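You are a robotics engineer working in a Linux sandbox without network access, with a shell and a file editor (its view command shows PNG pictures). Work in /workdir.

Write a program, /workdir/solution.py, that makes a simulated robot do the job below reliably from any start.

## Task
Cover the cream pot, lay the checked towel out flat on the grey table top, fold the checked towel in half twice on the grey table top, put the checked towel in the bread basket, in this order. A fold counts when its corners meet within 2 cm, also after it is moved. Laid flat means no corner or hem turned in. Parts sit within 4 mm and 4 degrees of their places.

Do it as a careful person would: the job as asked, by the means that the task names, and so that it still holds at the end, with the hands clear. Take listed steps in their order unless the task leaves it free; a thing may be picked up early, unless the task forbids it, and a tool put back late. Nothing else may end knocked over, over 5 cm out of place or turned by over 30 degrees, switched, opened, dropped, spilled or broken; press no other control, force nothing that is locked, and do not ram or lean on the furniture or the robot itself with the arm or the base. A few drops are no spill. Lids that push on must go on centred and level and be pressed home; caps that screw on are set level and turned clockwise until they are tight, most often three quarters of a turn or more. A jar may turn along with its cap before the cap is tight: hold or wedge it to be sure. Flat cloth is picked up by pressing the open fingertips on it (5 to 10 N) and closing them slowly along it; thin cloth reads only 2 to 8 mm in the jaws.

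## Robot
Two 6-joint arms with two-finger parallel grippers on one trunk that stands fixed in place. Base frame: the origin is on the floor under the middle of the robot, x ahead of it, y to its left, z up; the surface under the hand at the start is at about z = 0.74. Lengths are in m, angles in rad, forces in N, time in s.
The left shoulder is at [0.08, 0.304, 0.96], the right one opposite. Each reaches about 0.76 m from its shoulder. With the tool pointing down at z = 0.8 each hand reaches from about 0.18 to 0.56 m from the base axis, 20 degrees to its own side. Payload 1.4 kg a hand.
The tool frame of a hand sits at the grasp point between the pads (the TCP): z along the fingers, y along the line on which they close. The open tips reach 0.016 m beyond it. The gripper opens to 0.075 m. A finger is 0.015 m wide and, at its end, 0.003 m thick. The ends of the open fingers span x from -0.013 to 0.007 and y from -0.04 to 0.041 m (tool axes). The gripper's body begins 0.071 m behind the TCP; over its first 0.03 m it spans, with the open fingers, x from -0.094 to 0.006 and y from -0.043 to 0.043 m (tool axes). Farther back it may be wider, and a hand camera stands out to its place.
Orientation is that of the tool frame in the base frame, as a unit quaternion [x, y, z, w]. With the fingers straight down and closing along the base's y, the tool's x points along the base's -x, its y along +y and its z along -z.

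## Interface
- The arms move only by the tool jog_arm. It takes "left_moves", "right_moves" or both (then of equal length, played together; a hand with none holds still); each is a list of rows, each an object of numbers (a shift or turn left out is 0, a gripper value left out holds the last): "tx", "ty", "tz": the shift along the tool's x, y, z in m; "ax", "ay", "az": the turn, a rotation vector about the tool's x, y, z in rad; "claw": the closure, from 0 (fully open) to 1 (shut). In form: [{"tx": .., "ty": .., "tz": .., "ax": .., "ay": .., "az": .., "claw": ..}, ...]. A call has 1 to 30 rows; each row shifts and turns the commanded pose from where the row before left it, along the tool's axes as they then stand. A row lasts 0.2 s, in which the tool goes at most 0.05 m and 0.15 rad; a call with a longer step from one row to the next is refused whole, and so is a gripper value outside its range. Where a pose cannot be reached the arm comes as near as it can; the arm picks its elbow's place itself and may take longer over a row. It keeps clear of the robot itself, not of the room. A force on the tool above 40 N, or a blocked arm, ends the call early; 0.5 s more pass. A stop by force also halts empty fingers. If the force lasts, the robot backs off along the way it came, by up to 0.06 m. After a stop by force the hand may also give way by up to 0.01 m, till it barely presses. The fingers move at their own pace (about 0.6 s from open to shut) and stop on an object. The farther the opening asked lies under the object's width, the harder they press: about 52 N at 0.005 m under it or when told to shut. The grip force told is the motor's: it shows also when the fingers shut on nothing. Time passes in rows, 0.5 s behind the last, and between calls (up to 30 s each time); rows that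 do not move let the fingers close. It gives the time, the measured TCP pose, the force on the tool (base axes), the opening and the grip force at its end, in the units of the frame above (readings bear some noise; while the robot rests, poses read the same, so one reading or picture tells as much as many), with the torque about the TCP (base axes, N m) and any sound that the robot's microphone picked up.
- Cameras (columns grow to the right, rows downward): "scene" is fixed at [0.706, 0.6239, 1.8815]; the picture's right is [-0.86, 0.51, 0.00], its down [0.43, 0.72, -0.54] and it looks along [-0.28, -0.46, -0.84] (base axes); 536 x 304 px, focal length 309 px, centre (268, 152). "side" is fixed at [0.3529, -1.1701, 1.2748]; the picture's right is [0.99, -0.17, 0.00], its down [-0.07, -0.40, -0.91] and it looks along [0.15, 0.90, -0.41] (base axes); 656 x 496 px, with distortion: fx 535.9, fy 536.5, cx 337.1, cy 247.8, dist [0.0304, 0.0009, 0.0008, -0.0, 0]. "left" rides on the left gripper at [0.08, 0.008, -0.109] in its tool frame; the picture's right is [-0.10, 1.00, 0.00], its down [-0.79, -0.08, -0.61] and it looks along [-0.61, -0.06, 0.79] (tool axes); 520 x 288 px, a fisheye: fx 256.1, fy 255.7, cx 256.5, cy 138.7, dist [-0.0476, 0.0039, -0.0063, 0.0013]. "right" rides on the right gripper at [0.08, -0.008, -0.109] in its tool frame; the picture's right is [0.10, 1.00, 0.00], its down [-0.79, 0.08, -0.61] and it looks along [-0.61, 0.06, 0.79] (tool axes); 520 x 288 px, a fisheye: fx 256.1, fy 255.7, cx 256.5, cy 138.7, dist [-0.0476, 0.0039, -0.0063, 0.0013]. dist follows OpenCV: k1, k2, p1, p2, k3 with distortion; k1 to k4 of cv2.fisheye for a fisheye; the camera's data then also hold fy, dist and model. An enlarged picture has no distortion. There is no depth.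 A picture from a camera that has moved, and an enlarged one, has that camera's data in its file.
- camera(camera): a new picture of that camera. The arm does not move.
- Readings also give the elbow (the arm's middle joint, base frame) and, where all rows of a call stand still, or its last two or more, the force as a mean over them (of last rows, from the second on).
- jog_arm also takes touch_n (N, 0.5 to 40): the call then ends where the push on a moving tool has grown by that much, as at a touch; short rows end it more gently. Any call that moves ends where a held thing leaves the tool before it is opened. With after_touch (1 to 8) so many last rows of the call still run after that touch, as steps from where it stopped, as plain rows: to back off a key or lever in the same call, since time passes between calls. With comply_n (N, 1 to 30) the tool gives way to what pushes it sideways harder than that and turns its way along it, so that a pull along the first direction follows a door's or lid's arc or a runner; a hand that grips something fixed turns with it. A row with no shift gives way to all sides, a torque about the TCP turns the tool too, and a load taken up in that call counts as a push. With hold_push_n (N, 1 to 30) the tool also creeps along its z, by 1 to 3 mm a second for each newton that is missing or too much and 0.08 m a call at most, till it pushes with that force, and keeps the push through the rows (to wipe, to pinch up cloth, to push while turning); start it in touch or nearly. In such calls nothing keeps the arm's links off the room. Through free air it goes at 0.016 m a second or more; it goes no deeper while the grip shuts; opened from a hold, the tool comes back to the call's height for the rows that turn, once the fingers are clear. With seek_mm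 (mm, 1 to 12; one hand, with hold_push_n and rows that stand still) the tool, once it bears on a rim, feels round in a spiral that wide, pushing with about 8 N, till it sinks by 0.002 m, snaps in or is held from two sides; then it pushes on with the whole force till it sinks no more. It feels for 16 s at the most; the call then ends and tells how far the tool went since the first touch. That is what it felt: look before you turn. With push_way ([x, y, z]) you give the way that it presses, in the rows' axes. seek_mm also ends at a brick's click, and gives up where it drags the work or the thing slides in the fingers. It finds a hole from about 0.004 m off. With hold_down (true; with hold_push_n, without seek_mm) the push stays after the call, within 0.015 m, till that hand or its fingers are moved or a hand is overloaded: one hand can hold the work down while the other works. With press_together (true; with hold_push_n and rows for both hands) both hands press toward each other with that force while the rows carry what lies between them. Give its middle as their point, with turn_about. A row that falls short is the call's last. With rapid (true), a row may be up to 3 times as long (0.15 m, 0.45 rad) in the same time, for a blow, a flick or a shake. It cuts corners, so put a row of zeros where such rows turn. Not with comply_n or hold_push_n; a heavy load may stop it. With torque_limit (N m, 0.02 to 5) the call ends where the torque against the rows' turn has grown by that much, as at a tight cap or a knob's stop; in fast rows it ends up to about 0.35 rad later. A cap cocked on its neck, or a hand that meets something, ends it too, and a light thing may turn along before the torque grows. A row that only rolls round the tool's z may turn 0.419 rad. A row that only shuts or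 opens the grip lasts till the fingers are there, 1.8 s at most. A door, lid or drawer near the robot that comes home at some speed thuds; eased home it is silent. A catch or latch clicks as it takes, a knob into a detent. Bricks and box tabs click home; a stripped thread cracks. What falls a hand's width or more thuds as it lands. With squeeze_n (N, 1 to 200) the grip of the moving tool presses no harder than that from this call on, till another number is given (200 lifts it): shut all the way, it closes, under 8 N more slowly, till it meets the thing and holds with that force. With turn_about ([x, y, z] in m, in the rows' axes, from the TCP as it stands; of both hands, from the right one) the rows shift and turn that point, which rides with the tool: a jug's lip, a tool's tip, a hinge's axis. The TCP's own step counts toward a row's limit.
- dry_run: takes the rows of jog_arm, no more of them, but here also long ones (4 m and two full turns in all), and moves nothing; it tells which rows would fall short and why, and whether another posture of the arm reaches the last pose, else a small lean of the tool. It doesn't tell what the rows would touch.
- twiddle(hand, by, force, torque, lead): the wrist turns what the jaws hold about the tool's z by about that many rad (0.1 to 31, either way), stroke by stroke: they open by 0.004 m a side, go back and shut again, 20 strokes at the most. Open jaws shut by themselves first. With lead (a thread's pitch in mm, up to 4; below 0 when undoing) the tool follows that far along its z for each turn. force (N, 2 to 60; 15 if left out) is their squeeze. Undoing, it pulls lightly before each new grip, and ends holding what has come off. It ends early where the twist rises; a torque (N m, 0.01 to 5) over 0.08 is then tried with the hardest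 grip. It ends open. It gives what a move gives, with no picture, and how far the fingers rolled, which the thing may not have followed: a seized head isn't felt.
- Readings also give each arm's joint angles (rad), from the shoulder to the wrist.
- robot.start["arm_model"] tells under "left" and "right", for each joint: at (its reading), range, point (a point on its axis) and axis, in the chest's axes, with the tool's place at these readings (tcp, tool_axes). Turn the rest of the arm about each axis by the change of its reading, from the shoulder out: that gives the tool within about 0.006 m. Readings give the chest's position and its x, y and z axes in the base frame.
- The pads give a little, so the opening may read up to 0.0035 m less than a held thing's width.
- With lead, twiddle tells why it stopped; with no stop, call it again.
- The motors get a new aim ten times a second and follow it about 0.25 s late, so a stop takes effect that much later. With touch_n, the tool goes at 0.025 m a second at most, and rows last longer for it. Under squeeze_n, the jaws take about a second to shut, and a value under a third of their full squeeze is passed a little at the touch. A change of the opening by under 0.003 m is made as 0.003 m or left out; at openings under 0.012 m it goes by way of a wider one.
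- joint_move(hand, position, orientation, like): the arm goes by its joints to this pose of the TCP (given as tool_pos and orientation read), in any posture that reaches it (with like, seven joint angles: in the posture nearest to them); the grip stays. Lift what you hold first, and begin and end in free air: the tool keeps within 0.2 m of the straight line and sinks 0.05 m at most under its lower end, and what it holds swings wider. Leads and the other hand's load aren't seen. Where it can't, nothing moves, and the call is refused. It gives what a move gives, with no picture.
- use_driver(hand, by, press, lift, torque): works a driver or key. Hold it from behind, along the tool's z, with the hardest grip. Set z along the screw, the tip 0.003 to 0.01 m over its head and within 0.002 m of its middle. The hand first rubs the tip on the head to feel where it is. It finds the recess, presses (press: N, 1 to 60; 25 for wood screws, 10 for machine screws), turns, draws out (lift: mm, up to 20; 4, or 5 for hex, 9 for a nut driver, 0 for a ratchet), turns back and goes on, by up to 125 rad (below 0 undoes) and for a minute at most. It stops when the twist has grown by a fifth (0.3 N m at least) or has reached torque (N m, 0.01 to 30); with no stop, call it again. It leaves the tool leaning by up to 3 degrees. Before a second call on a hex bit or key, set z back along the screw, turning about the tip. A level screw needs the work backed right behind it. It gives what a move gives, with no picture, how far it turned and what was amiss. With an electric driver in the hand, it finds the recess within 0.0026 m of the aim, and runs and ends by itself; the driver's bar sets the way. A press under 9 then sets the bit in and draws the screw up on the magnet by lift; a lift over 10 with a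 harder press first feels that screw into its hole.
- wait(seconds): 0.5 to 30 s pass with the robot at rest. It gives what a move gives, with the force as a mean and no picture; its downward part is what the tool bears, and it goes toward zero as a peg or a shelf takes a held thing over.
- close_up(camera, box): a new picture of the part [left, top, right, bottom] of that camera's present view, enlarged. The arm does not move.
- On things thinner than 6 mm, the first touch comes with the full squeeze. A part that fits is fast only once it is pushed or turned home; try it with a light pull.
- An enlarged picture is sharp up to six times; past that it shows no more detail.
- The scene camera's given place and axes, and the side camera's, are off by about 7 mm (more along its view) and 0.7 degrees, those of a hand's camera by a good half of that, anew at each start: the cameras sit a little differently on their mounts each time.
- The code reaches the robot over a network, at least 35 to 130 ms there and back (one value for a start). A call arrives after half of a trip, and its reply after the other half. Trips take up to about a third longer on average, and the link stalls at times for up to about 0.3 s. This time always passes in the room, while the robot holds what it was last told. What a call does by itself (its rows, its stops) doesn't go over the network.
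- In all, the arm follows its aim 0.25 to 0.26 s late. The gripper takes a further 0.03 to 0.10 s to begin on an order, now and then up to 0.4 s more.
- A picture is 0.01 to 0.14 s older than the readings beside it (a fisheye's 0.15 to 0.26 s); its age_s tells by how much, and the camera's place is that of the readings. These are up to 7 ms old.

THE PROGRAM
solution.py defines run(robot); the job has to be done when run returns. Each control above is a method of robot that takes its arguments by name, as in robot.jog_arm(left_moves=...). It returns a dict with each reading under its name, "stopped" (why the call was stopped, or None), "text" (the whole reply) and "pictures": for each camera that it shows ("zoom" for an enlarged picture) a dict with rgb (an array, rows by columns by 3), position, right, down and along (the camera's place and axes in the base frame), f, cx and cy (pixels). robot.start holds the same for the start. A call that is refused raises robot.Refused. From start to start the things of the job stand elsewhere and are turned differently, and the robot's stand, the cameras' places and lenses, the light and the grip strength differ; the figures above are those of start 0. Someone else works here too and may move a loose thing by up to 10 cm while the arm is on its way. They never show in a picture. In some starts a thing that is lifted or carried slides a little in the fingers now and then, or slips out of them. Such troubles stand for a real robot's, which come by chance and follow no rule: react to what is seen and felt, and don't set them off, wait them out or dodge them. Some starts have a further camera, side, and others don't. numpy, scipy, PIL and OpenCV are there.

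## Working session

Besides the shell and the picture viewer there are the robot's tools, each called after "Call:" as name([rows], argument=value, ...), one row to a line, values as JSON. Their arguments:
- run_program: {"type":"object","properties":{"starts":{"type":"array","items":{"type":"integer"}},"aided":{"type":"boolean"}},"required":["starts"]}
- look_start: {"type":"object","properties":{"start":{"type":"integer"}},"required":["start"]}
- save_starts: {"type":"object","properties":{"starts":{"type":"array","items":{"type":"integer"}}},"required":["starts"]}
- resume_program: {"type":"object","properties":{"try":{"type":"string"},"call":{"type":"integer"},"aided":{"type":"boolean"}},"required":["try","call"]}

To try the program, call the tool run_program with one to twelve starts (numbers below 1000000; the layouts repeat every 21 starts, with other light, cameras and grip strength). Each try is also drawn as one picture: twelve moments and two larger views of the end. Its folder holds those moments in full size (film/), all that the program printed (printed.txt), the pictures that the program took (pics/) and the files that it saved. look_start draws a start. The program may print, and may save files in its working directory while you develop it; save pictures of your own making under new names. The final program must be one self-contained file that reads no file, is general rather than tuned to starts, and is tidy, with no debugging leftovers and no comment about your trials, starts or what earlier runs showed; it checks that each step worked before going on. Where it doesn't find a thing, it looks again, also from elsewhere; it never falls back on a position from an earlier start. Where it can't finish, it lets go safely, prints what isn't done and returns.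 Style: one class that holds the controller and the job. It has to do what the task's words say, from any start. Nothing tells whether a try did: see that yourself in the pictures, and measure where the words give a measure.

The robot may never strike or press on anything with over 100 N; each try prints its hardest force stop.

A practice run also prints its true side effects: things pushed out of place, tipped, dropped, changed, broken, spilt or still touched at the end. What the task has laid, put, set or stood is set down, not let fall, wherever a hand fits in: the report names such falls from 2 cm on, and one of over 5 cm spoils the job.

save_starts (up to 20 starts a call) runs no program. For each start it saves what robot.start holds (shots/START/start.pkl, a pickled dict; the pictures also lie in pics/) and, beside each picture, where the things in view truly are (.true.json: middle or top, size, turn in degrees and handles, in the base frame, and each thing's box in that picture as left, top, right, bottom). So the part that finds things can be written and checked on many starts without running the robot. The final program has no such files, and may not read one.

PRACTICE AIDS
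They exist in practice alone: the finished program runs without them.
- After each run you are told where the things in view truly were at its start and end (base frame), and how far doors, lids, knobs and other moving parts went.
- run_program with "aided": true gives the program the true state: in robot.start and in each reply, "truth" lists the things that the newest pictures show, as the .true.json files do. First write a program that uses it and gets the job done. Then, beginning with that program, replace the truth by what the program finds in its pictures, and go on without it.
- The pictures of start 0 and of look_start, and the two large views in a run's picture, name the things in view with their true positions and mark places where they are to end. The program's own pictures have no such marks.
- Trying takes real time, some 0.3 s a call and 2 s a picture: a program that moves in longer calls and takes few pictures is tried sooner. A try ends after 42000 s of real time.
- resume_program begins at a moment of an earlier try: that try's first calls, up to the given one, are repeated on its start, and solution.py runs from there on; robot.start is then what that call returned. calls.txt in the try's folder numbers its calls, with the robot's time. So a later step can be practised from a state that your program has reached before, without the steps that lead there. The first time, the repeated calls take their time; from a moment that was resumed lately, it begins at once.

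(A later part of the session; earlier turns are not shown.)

```bash
cd /workdir; cat tmp/fl.py; cat tmp/f3.py; cat tmp/k6.py; cat tmp/sub.py
```

```text
def shape(J,R,tag):
    t=next((t for t in R.log[-1][2].get('truth',[]) if t['name']=='checked towel'),None)
    if t is None: J.look('scene'); t=R.th['checked towel']
    C=np.array(t['own_corners']); T=np.c_[J.on_table(C),C[:,2]-.74]
    H={h:J.fingertips(h) for h in HANDS}; far=[int(norm(C-H[h]).argmin()) for h in HANDS]; near=[3-i for i in far]
    R.say('SHAPE',tag,'open',t['lies_open'],'sides',(norm(C[far]-C[near])*1000).round(),'near hem',round(norm(C[near[0]]-C[near[1]])*1000),'near',(T[near]*1000).round().tolist(),'far x',(T[far,0]*1000).round(),'hands',[(np.r_[J.on_table(H[h])[0],H[h][2]-.74]*1000).round().tolist() for h in HANDS],[round(J.opening(h),4) for h in HANDS])
def prepare(R):
    J,s=restore(R)
    for h in HANDS:
        J.place[h][4:]=0; J.backward[h]=bool(wrap(J.place[h][3]-J.table_turn)*SIDE[h]>0)
    R.say(J.backward,J.place); return J
def trial(J,R,tag,apart,course,yaws=(.75,.6),rest=5,shot=True,**options):
    centre=min(J.centre,TABLE_HALF[1]-.035-apart/2)
    steps=[J.span_places(a,centre,h,apart,np.interp(h,[.04,.15],yaws)) for a,h in course]
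    pre=J.span_places(min(course[0][0],-.1),centre,.25,apart-.01,yaws[1])
    J.move({h:([pre[h]] if J.place[h][2]<.9 else [])+[steps[0][h]] for h in HANDS},pace=.04,rest=rest)
    J.check_hold(HANDS); shape(J,R,'  hang')
    J.move({h:[s[h] for s in steps[1:]] for h in HANDS},**options)
    shape(J,R,tag)
    if shot: dev_zoom(J,'scene',at_height(J.spot(-.2,centre),.74),.3)
    J.check_hold(HANDS)
def regain(J,R):
    J.recover(); 
    for _ in range(4):
        towel=J.overlook(); hems=J.long_hems(towel)
        if not hems: raise RuntimeError('no hem')
        good=[h for h in hems if h.far and h.clean]; J.take_hem((good or hems)[0])
        if good: return
        J.lay(.43,[(-.01,.325),(-.25,.235),(-.25,.15),(-.21,.03)],pace=.025); J.let_go(HANDS)
def experiment(R):
    J=prepare(R); A=.435; F=dict(pace=.148,rapid=True); J.check_hold=lambda h:None
    s,e=-.01,-.25
    T={'T1':([(s,.325),(-.08,.27),(-.17,.2),(e,.12),(e,.04)],dict(pace=.025)),
       'T2':([(s,.335),(-.09,.29),(-.19,.2),(e,.11),(e,.04)],F),
       'T3':([(s,.35),(-.12,.31),(-.22,.21),(e,.1),(e,.04)],F),
       'T4':([(s-.1,.37),(s,.37),(s,.36),(-.08,.27),(-.17,.17),(e,.08),(e,.04)],F)}
    for yaws in ((0,0),(-.5,-.5),(.5,.5)):
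        for k,(c,o) in T.items(): trial(J,R,f'{k} {yaws}',A,c,yaws,**o); dev_zoom(J,'side',at_height(J.spot(-.15,J.centre),.76),.22)
import sys,traceback; sys.path.insert(0,'.'); sys.path.insert(0,'tmp')
from k4 import *
for s in map(int,sys.argv[1:]) if sys.argv[1:] else (0,1,2,4,6,12,13,14,15):
    J=fake(s); J.yaw=.6; C=lambda x,y,a:N(tip=J.spot(x,y),inward=S.way(a),likeness=1)
    def rectangle(x0,x1,y0,y1):
        T_=J.on_table(S.GRID); m=(T_[...,0]>x0)&(T_[...,0]<x1)&(T_[...,1]>y0)&(T_[...,1]<y1)
        return N(mask=m,points=S.GRID[m],weave=m*1j,corners=[C(x1,y1,-2.36),C(x1,y0,2.36),C(x0,y1,-.78),C(x0,y0,.78)])
    c=J.centre; flat=rectangle(-.338,-.008,c-.235,c+.235); bad=[]
    def t(name,seen,f):
        J.towel_in=lambda v:seen() if callable(seen) else seen; J.place={h:S.place_at([0.3,.3*S.SIDE[h]],.28,0) for h in S.HANDS}; J.aimed={h:J.command(h,J.place[h]) for h in S.HANDS}
        try: return f()
        except (RuntimeError,ValueError) as e:
            fr=[q.name for q in traceback.extract_tb(e.__traceback__)][2:]; bad.append(f'{name}/{"/".join(q for q in fr if q not in("move","<listcomp>","command"))}: {str(e)[4:].replace(" hand cannot reach","")}')
    heap=rectangle(-.24,-.06,.35,.53); t('look',flat,lambda:J.overlook())
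    J.same_corner=lambda t,c:c
    for A in S.HANDS:
        def tail(l):
            y=J.on_table(J.place[A])[1]; return rectangle(-.19,-.15,*sorted((y,y-S.SIDE[A]*l)))
        t('heap'+A,lambda:tail(.3),lambda:(J.take_corner(S.OTHER[A],(J.draw_out(A,S.HEAP_HANG),J.set_down(A))[0])))
        J.backward={h:0 for h in S.HANDS}
        t('rope'+A,lambda:tail(.44),lambda:(J.take_corner(S.OTHER[A],J.draw_out(A,S.CORNER_HANG)),J.stretch()))
    t('heap',heap,lambda:J.take_heap('left',heap))
    info=[[J.can_take(h,k) for h,k in zip(S.HANDS*2,flat.corners)]]
    part=rectangle(-.3,-.11,c-.235,c+.235)
    t('far',part,lambda:(J.take_hem(N(corners=dict(zip(S.HANDS,part.corners)))),J.stretch(),J.spread(.445),J.let_go(S.HANDS)))
    for bw in (0,1):
        J.backward={h:bw for h in S.HANDS}
        for J.yaw in (.6,-.15): t(f'spread bw{bw}',part,lambda:(J.stretch(),J.spread(.445),J.let_go(S.HANDS)))
        for ap in (.38,.445): t(f'toward bw{bw} {ap}',part,lambda:(J.stretch(),J.trail_toward(ap),J.let_go(S.HANDS)))
        J.outermost=lambda *a:C(-.11,min(c,.28)+.1,3.1)
        t(f'apex bw{bw}',part,lambda:(J.stretch(),J.take_apex(.57),J.stretch())); del J.outermost
    J.last=None; tr=J.trail
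    def trail(cs,gap=.035): J.last=cs; tr(cs,gap)
    J.trail=trail
    cc=t('f1',flat,lambda:J.fold_lengthwise(flat)); x=J.on_table(J.last['left'][-1])[0]
    a=t('f2',flat,lambda:J.fold_across(rectangle(x-.03,x+.135,cc-.235,cc+.235))); x,y=J.on_table(J.last['left'][-1]); t('look',flat,lambda:J.overlook(a))
    nd=J.nudge
    def nudge(st,*a,**k): info.append(round(J.tilt_needed('right',J.place['right']),2)); nd(st,*a,**k)
    J.nudge=nudge
    t('b',flat,lambda:J.put_in_basket(rectangle(x-.083,x+.083,y-.03,y+.205)))
    print(s,J.table_middle,info,*bad,sep='\n    ',flush=True); print('    jumps',sorted(set(map(str,J.jumps)))[:8])
def sub(f,a,b):
    f='/workdir/src/'+f; s=open(f).read(); assert s.count(a)==1,(f,s.count(a),a); open(f,'w').write(s.replace(a,b))
def method(f,name,new):
    """replace a method (with decorators) by new text"""
    import re
    f='/workdir/src/'+f; s=open(f).read()
    m=re.search(r'(    @staticmethod\n)?    def '+name+r'\(.*?\n(?=    def |    @|    # ---|\Z)',s,re.S); assert m,name
    open(f,'w').write(s[:m.start()]+(new.strip('\n')+'\n\n' if new.strip() else '')+s[m.end():])
```

```bash
cd /workdir; cat dev.py; cat tmp/q1.py tmp/q2.py tmp/q3.py tmp/q4.py; cat tmp/rounds.py tmp/p4.py tmp/state.py; ls runs; ls runs/024* | head -30
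```

```text
"""offline helpers"""
import glob,pickle,json,sys,os,types,numpy as np,cv2
from mont import mont
np.set_printoptions(precision=4,suppress=True,linewidth=200)
def source(): return ''.join(open(f).read() for f in sorted(glob.glob('/workdir/src/[0-9]*.py')))
S=types.ModuleType('S'); open('/workdir/tmp/cur.py','w').write(source()); exec(compile(source(),'/workdir/tmp/cur.py','exec'),S.__dict__)
def log(run):
    L=pickle.load(open(f'/workdir/runs/{run}/log.pkl','rb'))
    for n,k,r in L:
        for p in r.get('pictures',{}).values():
            if isinstance(p['rgb'],bytes): p['rgb']=cv2.imdecode(np.frombuffer(p['rgb'],np.uint8),1)[...,::-1].copy()
    return L
def job(start): return S.TowelJob(types.SimpleNamespace(start=start,Refused=ValueError))
def truth(s):
    th={}
    for f in glob.glob(f'/workdir/shots/{s%21}/pics/*.true.json')+glob.glob(f'/workdir/shots/{s%21+21}/pics/*.true.json'):
        for t in json.load(open(f))['things']: th[t['name']]=t
    return th
def rect(c,size,yaw,z):
    a=np.radians(yaw); R=np.array([[np.cos(a),-np.sin(a)],[np.sin(a),np.cos(a)]])
    C=np.array([[-1,-1],[1,-1],[1,1],[-1,1],[-1,-1]])*np.array(size[:2])/2@R.T+c[:2]
    P=np.vstack([np.linspace(C[i],C[i+1],40) for i in range(4)]); return np.c_[P,np.full(len(P),z)]
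def draw(v,pts=(),k=1,col=(0,0,255),r=1,im=None):
    if im is None: im=cv2.resize(v['rgb'][...,::-1],None,fx=k,fy=k,interpolation=cv2.INTER_CUBIC).copy()
    for P in pts:
        for u in S.project(v,np.reshape(P,(-1,3))):
            if abs(u).max()<1e4: cv2.circle(im,(int((u[0]+.5)*k),int((u[1]+.5)*k)),r,col,-1)
    return im
def outlines(th):
    a=np.linspace(0,6.3,40); c=th['sour cream pot']['centre']; T=th['grey table top']; B=th['basket']; Sb=th['serving board']
    return np.c_[c[0]+.037*np.cos(a),c[1]+.037*np.sin(a),a*0+.803],rect(T['top'],T['size'],T['yaw'],.74),rect(B['top'],[.235,.305],B['yaw']+90,.785),rect(Sb['centre'],Sb['size'],Sb['yaw'],.748)
def replay(run):
    """job with calibration and all views {call: view}"""
    L=log(run); J=job(L[0][2]); V={}
    for i,(n,k,r) in enumerate(L):
        if 'left_tool_pos' in r: J.state=r
        if n in('camera','close_up'): V[i]=J.view_of(k['camera'],r['pictures'].get('zoom') or r['pictures'][k['camera']])
    f=f'/workdir/runs/{run}/cal.pkl'
    if os.path.exists(f): J.joint_error,J.base_error,J.mount=pickle.load(open(f,'rb'))
    else:
        J.calibrate([v for v in V.values() if v['camera'] in S.HANDS and v.get('model')=='fisheye'][:12 if run<'014' else 16]); pickle.dump((J.joint_error,J.base_error,J.mount),open(f,'wb'))
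    for v in V.values():
        if v['camera'] in S.HANDS: J.locate(v)
    return J,V,L
def heat(x,lo,hi): return cv2.applyColorMap(np.clip((np.nan_to_num(x,nan=lo)-lo)/(hi-lo)*255,0,255).astype(np.uint8),cv2.COLORMAP_JET)
def show_towel(t,k=2,pts=(),box=None,dots=()):
    im=np.clip(np.exp(t.colours)*140,0,255).astype(np.uint8)[...,::-1]*t.seen[...,None]
    c=t.points.mean(0); lo,hi=(np.array([c[0]-.23,c[1]-.33]),np.array([c[0]+.23,c[1]+.33])) if box is None else map(np.array,box)
    i0=np.maximum(((lo-S.GRID[0,0])/S.CELL).astype(int),0); i1=((hi-S.GRID[0,0])/S.CELL).astype(int)
    cut=lambda a:cv2.resize(a[i0[0]:i1[0],i0[1]:i1[1]],None,fx=k,fy=k,interpolation=cv2.INTER_LINEAR)
    im=cut(im.astype(np.uint8)).copy(); m=cut(t.mask.astype(np.uint8)*255)>127; im[m^S.ndimage.binary_erosion(m)]=(0,255,255)
    px=lambda p:tuple((((np.array(p[:2])-S.GRID[0,0])/S.CELL-i0+.5)*k).astype(int)[::-1].tolist())
    for c in t.corners: cv2.circle(im,px(c.tip),4,(0,0,255),1); cv2.line(im,px(c.tip),px(c.tip+c.inward*.025),(0,0,255),2)
    for p in pts: cv2.drawMarker(im,px(p),(0,255,0),cv2.MARKER_TILTED_CROSS,9,2)
    for p in dots: cv2.circle(im,px(p),4,(255,0,255),-1)
    return im[::-1,::-1].copy()
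def scene_job(run):
    J,V,L=replay(run); th={}
    for n,k,r in L:
        for t in r.get('truth',[]): th.setdefault(t['name'],t)
    T=th['grey table top']; J.table_middle=np.array(T['top'][:2]); J.table_turn=np.radians(T['yaw']+90); J.note=lambda *a:None
    J.pot=np.r_[J.spot(.05,.305),.803,0,0]; J.lid=J.pot.copy(); J.board_edge=.003
    B=th['basket']; J.basket=np.r_[B['top'][:2],np.radians(B['yaw']+90)]; J.centre=np.clip(J.on_table(np.array([.4,0]))[1],0.26,0.345)
    a=J.basket[2]-J.table_turn; J.basket_edge=J.on_table(J.basket)[1]+abs(np.sin(a))*0.15+np.cos(a)*0.1175
    return J,V,L
def corners_at(L,i):
    for n,k,r in L[i::-1]:
        for t in r.get('truth',[]):
            if t['name']=='checked towel': return np.array(t['own_corners'])
    return []
def towel_at(J,V,L,i,**k):
    """map from the hand views that end at or just before call i"""
    j=max(q for q in V if q<=i and V[q]['camera'] in S.HANDS); hv=lambda q:q in V and V[q]['camera'] in S.HANDS; vs=[V[j]]+([V[q] for q in (j-1,j-3,j-4) if hv(q)] if hv(j-1) else [])
    t=J.towel_in(vs); return t,corners_at(L,j)
def label(im,s): cv2.putText(im,s,(3,14),0,0.5,(0,255,0),1); return im
def resumed_job(run):
    """job and views of a run that saved job.pkl (resumed or not)"""
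    L=log(run); f=f'/workdir/runs/{run}/start.pkl'; J=job(pickle.load(open(f,'rb')) if os.path.exists(f) else L[0][2]); J.__dict__.update(pickle.load(open(f'/workdir/runs/{run}/job.pkl','rb'))); J.note=lambda *a:None; V={}
    for i,(n,k,r) in enumerate(L):
        if 'left_tool_pos' in r: J.state=r
        if n in('camera','close_up'): V[i]=J.view_of(k['camera'],r['pictures'].get('zoom') or r['pictures'][k['camera']])
    return J,V,L
def any_job(run): return resumed_job(run) if os.path.exists(f'/workdir/runs/{run}/job.pkl') else scene_job(run)
import sys; sys.path.insert(0,'.')
from dev import *
for run,flat,pin in (('024_start69',199,206),('016_start43',201,207),('015_start7',127,133)):
    J,V,L=any_job(run); t,C=towel_at(J,V,L,flat+1); C=corners_at(L,flat+1)
    middle,ahead,aside=J.frame_of(t); print(run,'true mids',((C[0]+C[3])/2)[:2],((C[1]+C[2])/2)[:2])
    for hand in S.HANDS:
        outward=S.SIDE[hand]*S.unit(aside); hem=t.points[(t.points-middle)@outward>S.norm(aside)-0.05]; pc=np.percentile((hem-middle)@S.unit(ahead),[0,3,97,100])
        level=middle+pc[1:3].mean()*S.unit(ahead); aim=level+(J.reach_of(t,level,outward)-0.015)*outward; print(' ',hand,'aim',aim,pc)
        for i in range(pin-4,pin+1):
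            J.state=L[i][2]; ax=J.pose(hand)[1]; print('    ',i,list(L[i][1])[2:],((J.fingertips(hand)-np.r_[aim,.74])*1000).round(1),'y axis',ax[:,1].round(2),'z',ax[:,2].round(2),round(J.opening(hand),4))
import sys; sys.path.insert(0,'.')
from dev import *
for run,flat,pin in ():
    J,V,L=any_job(run) if run[2]=='4' else (None,None,None)
    if J is None: 
        J,_,_=scene_job('015_start7'); L=log(run); V={}
        for i,(n,k,r) in enumerate(L):
            if 'left_tool_pos' in r: J.state=r
            if n in('camera','close_up'): V[i]=J.view_of(k['camera'],r['pictures'].get('zoom') or r['pictures'][k['camera']])
    t,C=towel_at(J,V,L,flat+1); C=corners_at(L,flat+1)
    middle,ahead,aside=J.frame_of(t); print(run,'true mid',C.mean(0)[:2],'ends',C[:,1],'box',middle,aside,ahead)
    middle=middle+S.unit(ahead)*(J.reach_of(t,middle,S.unit(ahead))-J.reach_of(t,middle,-S.unit(ahead)))/2; print(' aim',middle)
    for i in range(pin-4,pin+1):
        J.state=L[i][2]; ax=J.pose('left')[1]; print('    ',i,list(L[i][1])[1:],((J.fingertips('left')-np.r_[middle,.74])*1000).round(1),'y axis',ax[:,1].round(2),'z',ax[:,2].round(2),round(J.opening('left'),4))
ims=[]
for run,flat in (('024_start69',199),('016_start43',201),('015_start7',127)):
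    J,V,L=any_job(run); t,C=towel_at(J,V,L,flat+1); C=corners_at(L,flat+1)[:,:2]; blue=t.colours@[-1,0,1]
    u,v=np.meshgrid(np.linspace(-.06,1.06,560),np.linspace(-.08,1.08,410)); P=(C[0]*((1-u)*(1-v))[...,None]+C[1]*(u*(1-v))[...,None]+C[2]*(u*v)[...,None]+C[3]*((1-u)*v)[...,None])
    im=np.stack([S.ndimage.map_coordinates(t.colours[...,c],np.moveaxis((P-S.GRID[0,0])/S.CELL,-1,0),order=1) for c in (2,1,0)],-1); ims.append(np.clip(np.exp(im)*140,0,255).astype(np.uint8))
    b=im[...,0]-im[...,2]
    for prof,x,size in ((b[100:300].mean(0),u[0],.47),(b[:,150:400].mean(1),v[:,0],.33)):
        m=(x>.04)&(x<.96); ns=np.arange(8,14,.02); z=np.array([((prof-prof[m].mean())*np.exp(-2j*np.pi*n*(x-.5)))[m].sum() for n in ns]); k=abs(z).argmax(); print(run,'periods',ns[k].round(2),'pitch',round(size/ns[k]*1000,1),'blue centre from middle',round(-np.angle(z[k])/2/np.pi*size/ns[k]*1000,1))
mont(ims,'tmp/m.png',3,520)
import sys; sys.path.insert(0,'.')
from dev import *
np.set_printoptions(precision=3)
for s in (0,1,2,6,12,15,16):
    L=log(f'009_start{s}'); D=[]
    for n,k,r in L:
        for t in r.get('truth',[]):
            if t['name']=='checked towel':
                C=np.array(t['own_corners']); D.append([S.norm(C[a]-C[b]) for a,b in ((0,1),(2,3),(1,2),(3,0),(0,2),(1,3))])
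    print(s,np.max(D,0))
J,V,L=scene_job('009_start15'); t,C=towel_at(J,V,L,131); ims=[show_towel(t,k=3,pts=C)]
J,V,L=scene_job('009_start12'); t,C=towel_at(J,V,L,113); ims+=[show_towel(t,k=3,pts=C)]
for t in (t,):
    x=(t.colours@[.75,-2,1.25]); x=(x-x[t.mask].mean())*t.mask; F=abs(np.fft.fft2(x,(2048,2048))); f=np.fft.fftfreq(2048,0.002); R=np.hypot(*np.meshgrid(f,f,indexing='ij')); F[R<15]=0
    i=np.unravel_index(F.argmax(),F.shape); print('period',1/R[i])
mont(ims,'tmp/m.png',2,780)
import sys; sys.path.insert(0,'.')
from dev import *
for s,i in ((0,128),(1,211),(2,114),(6,111),(12,113),(16,110),(16,201)):
    J,V,L=scene_job(f'009_start{s}'); t,C=towel_at(J,V,L,i)
    o=[x for x in L[i][2]['truth'] if x['name']=='checked towel'][0]
    x=(t.colours@[.75,-2,1.25]); x=(x-x[t.mask].mean())*t.mask; F=abs(np.fft.fft2(x,(2048,2048))); f=np.fft.fftfreq(2048,0.002); R=np.hypot(*np.meshgrid(f,f,indexing='ij')); F[R<15]=0
    print(s,round(t.area*.126,4),o['lies_open'],round(t.area*.126/o['lies_open'],4),'period %.4f'%(1/R.flat[F.argmax()]))
import re,sys,glob
run=sys.argv[1]
for f in sorted(glob.glob(f'runs/{run}_start*/out.txt'),key=lambda f:int(re.search(r'start(\d+)',f)[1])):
    s=re.search(r'start(\d+)',f)[1]
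    if sys.argv[2:] and s not in sys.argv[2:]: continue
    o=[]; op=None
    for l in open(f):
        l=re.sub(r'np\.float\d+\(([^)]*)\)',r'\1',l).replace('np.','').strip(); m=re.match(r'\[(\d+) (\d+)s \d+r\]\s+(.*)',l)
        if not m: continue
        c,t,x=m.groups()
        if x.startswith('layout'): o.append(x)
        if x.startswith('towel'): op=x.split()[-2]
        if x.startswith('flat?'): o.append(f'={op}@{c}')
        if x.startswith('ROUND'): o.append('\n    '+t+'s '+x[6:].split(' [')[1][:60])
        if x.startswith("LAY"): o.append(x[4:]+f" ({c})")
        if x.startswith("yaw") and "away" in o[-1]: o.append(x[:9])
        if x.startswith("stretched"): o.append("s"+x.split()[1])
        if x.startswith(('TROUBLE','RECOVER','NOT',"FLAT","GAP","DIMS","Runt","end")): o.append(f'[{c}] '+x[:90])
    print(s,*o)
import sys; sys.path.insert(0,'.')
from dev import *
ims=[]; cols=int(sys.argv[2])
for a in sys.argv[3:]:
    s,ii=a.split(':'); J,V,L=any_job(f'{sys.argv[1]}_start{s}')
    for i in ii.split(','):
        try:
            t,C=towel_at(J,V,L,int(i)); ims.append(label(show_towel(t,pts=C),f'{s}:{i} a={t.area:.2f}'))
        except RuntimeError as e: print(s,i,e)
mont(ims,'tmp/m.png',cols,1560//cols)
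"""state.py RUN_START... -> tmp/st.py with the job's state for resumes (keyed by layout)"""
import sys; sys.path.insert(0,'.')
from dev import *
import base64,zlib
out={}
for run in sys.argv[1:]:
    L=log(run); res=os.path.exists(f'runs/{run}/start.pkl')
    if not os.path.exists(f'runs/{run}/job.pkl'): J,V,L=scene_job(run)
    st=dict(pickle.load(open(f'runs/{run}/start.pkl','rb')) if res else L[0][2]); st['pictures']={c:{**p,'rgb':p['rgb'].shape} for c,p in st['pictures'].items()}; st.pop('truth',None); st.pop('text',None)
    f=f'runs/{run}/job.pkl'
    keys='joint_error base_error mount table_middle table_turn pot lid basket basket_edge board_edge centre'.split()
    d=pickle.load(open(f,'rb')) if os.path.exists(f) else {k:getattr(J,k) for k in keys}
    if not os.path.exists(f):
        import re; txt=open(f'runs/{run}/out.txt').read(); num=lambda k:np.array(re.findall(r'r\] '+k+r' \[([^\]]*)\]',txt)[-1].split(),float)
        t=num('table'); d.update(table_middle=t[:2],table_turn=t[2],basket=num('basket'))
    out[run]=(st,d,[(r['time_s'],list(r['left_tool_pos'])) for n,k,r in L if 'left_tool_pos' in r])
open('tmp/st.py','w').write('import base64,zlib\nSTATES=pickle.loads(zlib.decompress(base64.b64decode(%r)))\n'%base64.b64encode(zlib.compress(pickle.dumps(out))))
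003_start0
004_start0
005_start0
005_start12
005_start16
006_start0
006_start1
006_start10
006_start2
006_start4
006_start6
007_start0
007_start1
007_start12
007_start13
007_start6
007_start7
007_start8
007_start9
008_start0
009_start0
009_start1
009_start12
009_start15
009_start16
009_start2
009_start4
009_start6
010_start0
010_start1
010_start10
010_start12
010_start13
010_start15
010_start16
010_start2
010_start4
010_start6
010_start7
010_start8
011_start10
012_start6
013_start0
013_start1
013_start10
013_start11
013_start12
013_start13
013_start2
013_start20
013_start4
013_start5
013_start6
013_start7
014_start0
014_start14
014_start15
014_start16
014_start17
014_start19
014_start2
014_start3
014_start4
014_start7
014_start8
014_start9
015_start0
015_start1
015_start12
015_start14
015_start15
015_start16
015_start2
015_start4
015_start5
015_start6
015_start7
015_start9
016_start42
016_start43
016_start44
016_start46
016_start47
016_start48
016_start49
016_start51
016_start54
016_start55
016_start57
016_start58
017_start7
018_start7
019_start7
020_start7
021_start7
022_start7
023_start7
024_start63
024_start64
024_start65
024_start67
024_start68
024_start69
024_start71
024_start72
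024_start75
024_start76
024_start78
024_start81
025_start64
026_start64
027_start64
runs/024_start63:
calls.txt
film
film.png
job.pkl
log.pkl
out.txt
pics
printed.txt
solution.py

runs/024_start64:
cal.pkl
calls.txt
film
film.png
job.pkl
log.pkl
out.txt
pics
printed.txt
solution.py

runs/024_start65:
cal.pkl
calls.txt
film
film.png
job.pkl
log.pkl
```

```bash
cd /workdir; grep -h "REFUSED" runs/02[4-7]*/out.txt | cut -c1-200 | sort | uniq -c | head; grep -h '!!' runs/024*/out.txt | sed 's/^\[[^]]*\]//' | cut -c1-110 | sed 's/[0-9.]\+/N/g' | sort | uniq -c | sort -rn | head; cat tmp/k4.py | head -40; python3 tmp/rounds.py 024 69 64 | cut -c1-260; sed -n '/FLAT/,$p' runs/024_start69/out.txt | cut -c1-220
```

```text
     40  !! stopped: stopped in row N (left hand): the force on the tool changed by as much as was asked; the commande
     39  !! stopped: stopped in row N (right hand): the force on the tool changed by as much as was asked; the command
      9  !! stopped: stopped in row N (right hand): the force on the tool changed by as much as was asked; the comman
      3  !! stopped: stopped in row N (left hand): the force on the tool changed by as much as was asked; the command
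      2  !! stopped: stopped in row N (left hand): the held thing left the tool; the commanded pose is now the measure
      1  !! stopped: stopped in row N (left hand): the force on the tool passed its limit at N N (the readings are fr
"""kinematic walk-through of the stations with a fake robot"""
import sys,traceback; sys.path.insert(0,'.')
from dev import *
L=log('014_start2'); N=types.SimpleNamespace
def fake(s):
    J=job(L[0][2]); th=truth(s); T=th['grey table top']; B=th['basket']; J.table_middle=np.array(T['top'][:2]); J.table_turn=np.radians(T['yaw']+90)
    J.basket=np.r_[B['top'][:2],np.radians(B['yaw']+90)]; a=J.basket[2]-J.table_turn; J.basket_edge=J.on_table(J.basket)[1]+abs(np.sin(a))*0.15+np.cos(a)*0.1175; J.centre=np.clip(J.on_table(np.array([.4,0]))[1],0.26,0.345); J.board_edge=.003; J.pot=np.r_[J.spot(.05,.305),.803,0,0]; J.lid=J.pot.copy()
    J.jumps=[]
    def follow(paths,claw=None,**k):
        for h,p in paths.items():
            for a,b in zip([J.aimed[h]]+p[:-1],p):
                j=S.norm(S.turn_between(a[1],b[1])); 
                if j>0.45 and len(p)>2: J.jumps.append((traceback.extract_stack()[-3].name,h,round(j,2),b[0].round(2).tolist()))
            J.aimed[h]=p[-1]
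        if k.get('rapid'): J.rap=[(np.diff([q[0] for q in p],axis=0)*1000).round().tolist() for p in paths.values()]
    J.follow=follow; J.settle=lambda *a,**k:None; J.holds=lambda h:True; J.note=lambda *a:None; J.look=lambda *a:None; J.fingertips=lambda h:J.place[h][:3].copy()
    return J
if __name__=='__main__':
  for s in map(int,sys.argv[1:]) if sys.argv[1:] else (0,1,2,4,6,12,13,14,15):
    J=fake(s); C=lambda x,y,a:N(tip=J.spot(x,y),inward=S.way(a),likeness=1)
    def rectangle(x0,x1,y0,y1):
        T_=J.on_table(S.GRID); m=(T_[...,0]>x0)&(T_[...,0]<x1)&(T_[...,1]>y0)&(T_[...,1]<y1)
        return N(mask=m,points=S.GRID[m],weave=m*1j,corners=[C(x1,y1,-2.36),C(x1,y0,2.36),C(x0,y1,-.78),C(x0,y0,.78)])
    c=J.centre; flat=rectangle(-.338,-.008,c-.235,c+.235); bad=[]
    def t(name,seen,f):
        J.towel_in=lambda v:seen() if callable(seen) else seen; J.place={h:S.place_at([0.3,.3*S.SIDE[h]],.28,0) for h in S.HANDS}; J.aimed={h:J.command(h,J.place[h]) for h in S.HANDS}
        try: return f()
        except (RuntimeError,ValueError) as e:
            fr=[q.name for q in traceback.extract_tb(e.__traceback__)][2:]; bad.append(f'{name}/{"/".join(q for q in fr if q not in("move","<listcomp>","command"))}: {str(e)[4:].replace(" hand cannot reach","")}')
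    heap=rectangle(-.24,-.06,.35,.53); t('look',flat,lambda:J.overlook()); t('look2',flat,lambda:J.overlook(c-.35))
    J.same_corner=lambda t,c:c
    for A in S.HANDS:
        def tail(l):
            y=J.on_table(J.place[A])[1]; return rectangle(-.19,-.15,*sorted((y,y-S.SIDE[A]*l)))
        t('heap'+A,lambda:tail(.3),lambda:(J.take_corner(S.OTHER[A],(J.draw_out(A,S.HEAP_HANG),J.set_down(A))[0])))
        J.backward={h:0 for h in S.HANDS}
        t('rope'+A,lambda:tail(.44),lambda:(J.take_corner(S.OTHER[A],J.draw_out(A,S.CORNER_HANG)),J.stretch()))
    t('heap',heap,lambda:J.take_heap('left',heap))
    near=rectangle(max(-.338,.19-J.table_middle[0]),-.008,c-.235,c+.235)
    for far in (0,1): t(f'spread{far}',near,lambda:(J.take_hem(N(corners=dict(zip(S.HANDS,near.corners[2-2*far:])))),J.stretch(),J.spread(.445,far,False)))
64 layout 1 1 -0.15 =0.2@72 
    94s ] s0.423 s0.425 0.425 toward (134) =0.73@147 
    235s (1.03, True_, True_)] s0.452 s0.454 0.454 away (166) yaw -0.15 =0.86@179 
    287s (0.97, True_, True_)] s0.44 s0.45 [200] TROUBLE the towel has slipped from the jaws =0.35@217 
    359s ] s0.511 [269] TROUBLE the towel's corner is not in view =0.36@281 
    483s ] [281] end
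69 layout 6 5 -0.15 =0.21@74 
    96s ] s0.482 s0.482 0.482 toward (116) =0.29@129 
    195s ] s0.421 s0.419 0.419 toward (155) =0.64@168 
    270s (0.89, True_, True_)] s0.426 s0.426 0.426 away (187) yaw -0.15 =0.97@200 [200] FLAT [223] GAP 1 [[-28.0, -2.0, 0.0], [-20.0, -3.0, -2.0]] [223] DIMS 1 0.543 [0.186 0.483] [0.004 0.008 0.017 0.014] [-0.186  0.181] [248] GAP 2 [[-30.0, 20.0, -4.0], [-36
[200 320s 1913r] FLAT
[206 334s 1967r] pinched {'left': 0.0023, 'right': 0.0105}
[206 334s 1967r] shot2 ridge
[207 334s 1969r]  towel [[0.277, -0.097, 0.741], [0.289, 0.376, 0.753], [0.561, 0.38, 0.742], [0.56, -0.098, 0.741]] 0.87 0.774
[208 336s 1980r] shot2 lifted
[209 336s 1982r]  towel [[0.39, -0.093, 0.767], [0.383, 0.364, 0.778], [0.413, 0.379, 0.757], [0.408, -0.089, 0.753]] 0.15 0.922
[210 339s 2001r] shot2 hangs
[211 339s 2004r]  towel [[0.52, -0.171, 0.783], [0.527, 0.29, 0.788], [0.549, 0.299, 0.769], [0.533, -0.16, 0.771]] 0.14 0.937
[212 343s 2036r] shot2 down
[213 343s 2038r]  towel [[0.441, -0.176, 0.749], [0.453, 0.299, 0.741], [0.472, 0.302, 0.741], [0.473, -0.175, 0.741]] 0.5 0.779
[214 344s 2045r] setting left right
[214 344s 2045r] left [0.311 0.279 0.761]
[214 344s 2045r] right [ 0.313 -0.161  0.761]
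[222 355s 2077r] shot
[223 355s 2079r]  towel [[0.443, -0.177, 0.741], [0.448, 0.298, 0.741], [0.468, 0.301, 0.743], [0.471, -0.175, 0.741]] 0.52 0.757
[223 355s 2079r]  towel [[0.443, -0.177, 0.741], [0.448, 0.298, 0.741], [0.468, 0.301, 0.743], [0.471, -0.175, 0.741]] 0.52 0.757
[223 355s 2079r] GAP 1 [[-28.0, -2.0, 0.0], [-20.0, -3.0, -2.0]]
[223 355s 2079r] DIMS 1 0.543 [0.186 0.483] [0.004 0.008 0.017 0.014] [-0.186  0.181]
[230 370s 2149r] pinched {'left': 0.0027}
[230 370s 2149r] shot2 ridge
[231 370s 2152r]  towel [[0.445, -0.151, 0.741], [0.452, 0.272, 0.741], [0.474, 0.266, 0.745], [0.474, -0.136, 0.741]] 0.46 0.785
[232 373s 2169r] shot2 lifted
[233 373s 2171r]  towel [[0.464, 0.063, 0.767], [0.465, 0.069, 0.769], [0.489, 0.09, 0.788], [0.479, 0.065, 0.786]] 0.06 1.02
[234 378s 2215r] shot2 hangs
[235 378s 2217r]  towel [[0.466, 0.529, 0.774], [0.469, 0.54, 0.776], [0.494, 0.552, 0.796], [0.482, 0.527, 0.792]] 0.07 1.025
[237 386s 2308r] shot2 down
[238 386s 2311r]  towel [[0.453, 0.292, 0.741], [0.452, 0.292, 0.743], [0.488, 0.275, 0.746], [0.484, 0.273, 0.745]] 0.26 0.793
[239 387s 2325r] setting left
[239 387s 2325r] left [0.383 0.079 0.763]
[247 396s 2363r] shot
[248 396s 2365r]  towel [[0.454, 0.29, 0.741], [0.453, 0.29, 0.743], [0.489, 0.271, 0.746], [0.484, 0.27, 0.745]] 0.28 0.758
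[248 396s 2365r]  towel [[0.454, 0.29, 0.741], [0.453, 0.29, 0.743], [0.489, 0.271, 0.746], [0.484, 0.27, 0.745]] 0.28 0.758
[248 396s 2365r] GAP 2 [[-30.0, 20.0, -4.0], [-36.0, 19.0, -3.0], [1.0, 0.0, -2.0], [5.0, 1.0, 1.0]]
[248 396s 2365r] DIMS 2 0.274 [0.188 0.252] [0.023 0.01  0.024 0.008] [-0.181  0.286]
[255 411s 2432r] scooped 0.0031
[257 416s 2506r] shot2 lifted
[258 416s 2509r]  towel [[0.451, 0.116, 0.772], [0.47, 0.132, 0.775], [0.495, 0.117, 0.793], [0.45, 0.106, 0.776]] 0.09 1.013
[259 421s 2581r] shot2 hangs
[260 421s 2584r]  towel [[0.611, -0.384, 0.798], [0.623, -0.385, 0.799], [0.623, -0.406, 0.812], [0.59, -0.375, 0.801]] 0.08 1.039
[261 426s 2655r] shot2 down
[262 426s 2658r]  towel [[0.582, -0.413, 0.747], [0.584, -0.412, 0.748], [0.582, -0.444, 0.751], [0.573, -0.403, 0.746]] 0.24 0.806
[263 427s 2675r] setting right
[263 427s 2675r] right [ 0.372 -0.42   0.771]
[267 432s 2706r]  towel [[0.581, -0.413, 0.747], [0.583, -0.412, 0.748], [0.582, -0.444, 0.751], [0.572, -0.403, 0.746]] 0.27 0.764
[267 432s 2706r] GAP 3 [[9.0, -10.0, 1.0], [1.0, 32.0, -3.0], [-2.0, -1.0, -1.0], [10.0, -41.0, 5.0]]
[269 435s 2712r] DIMS 3 0.288 [0.183 0.257] [0.014 0.009 0.012 0.004] [-0.127 -0.281]
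[271 437s 2717r] end
```

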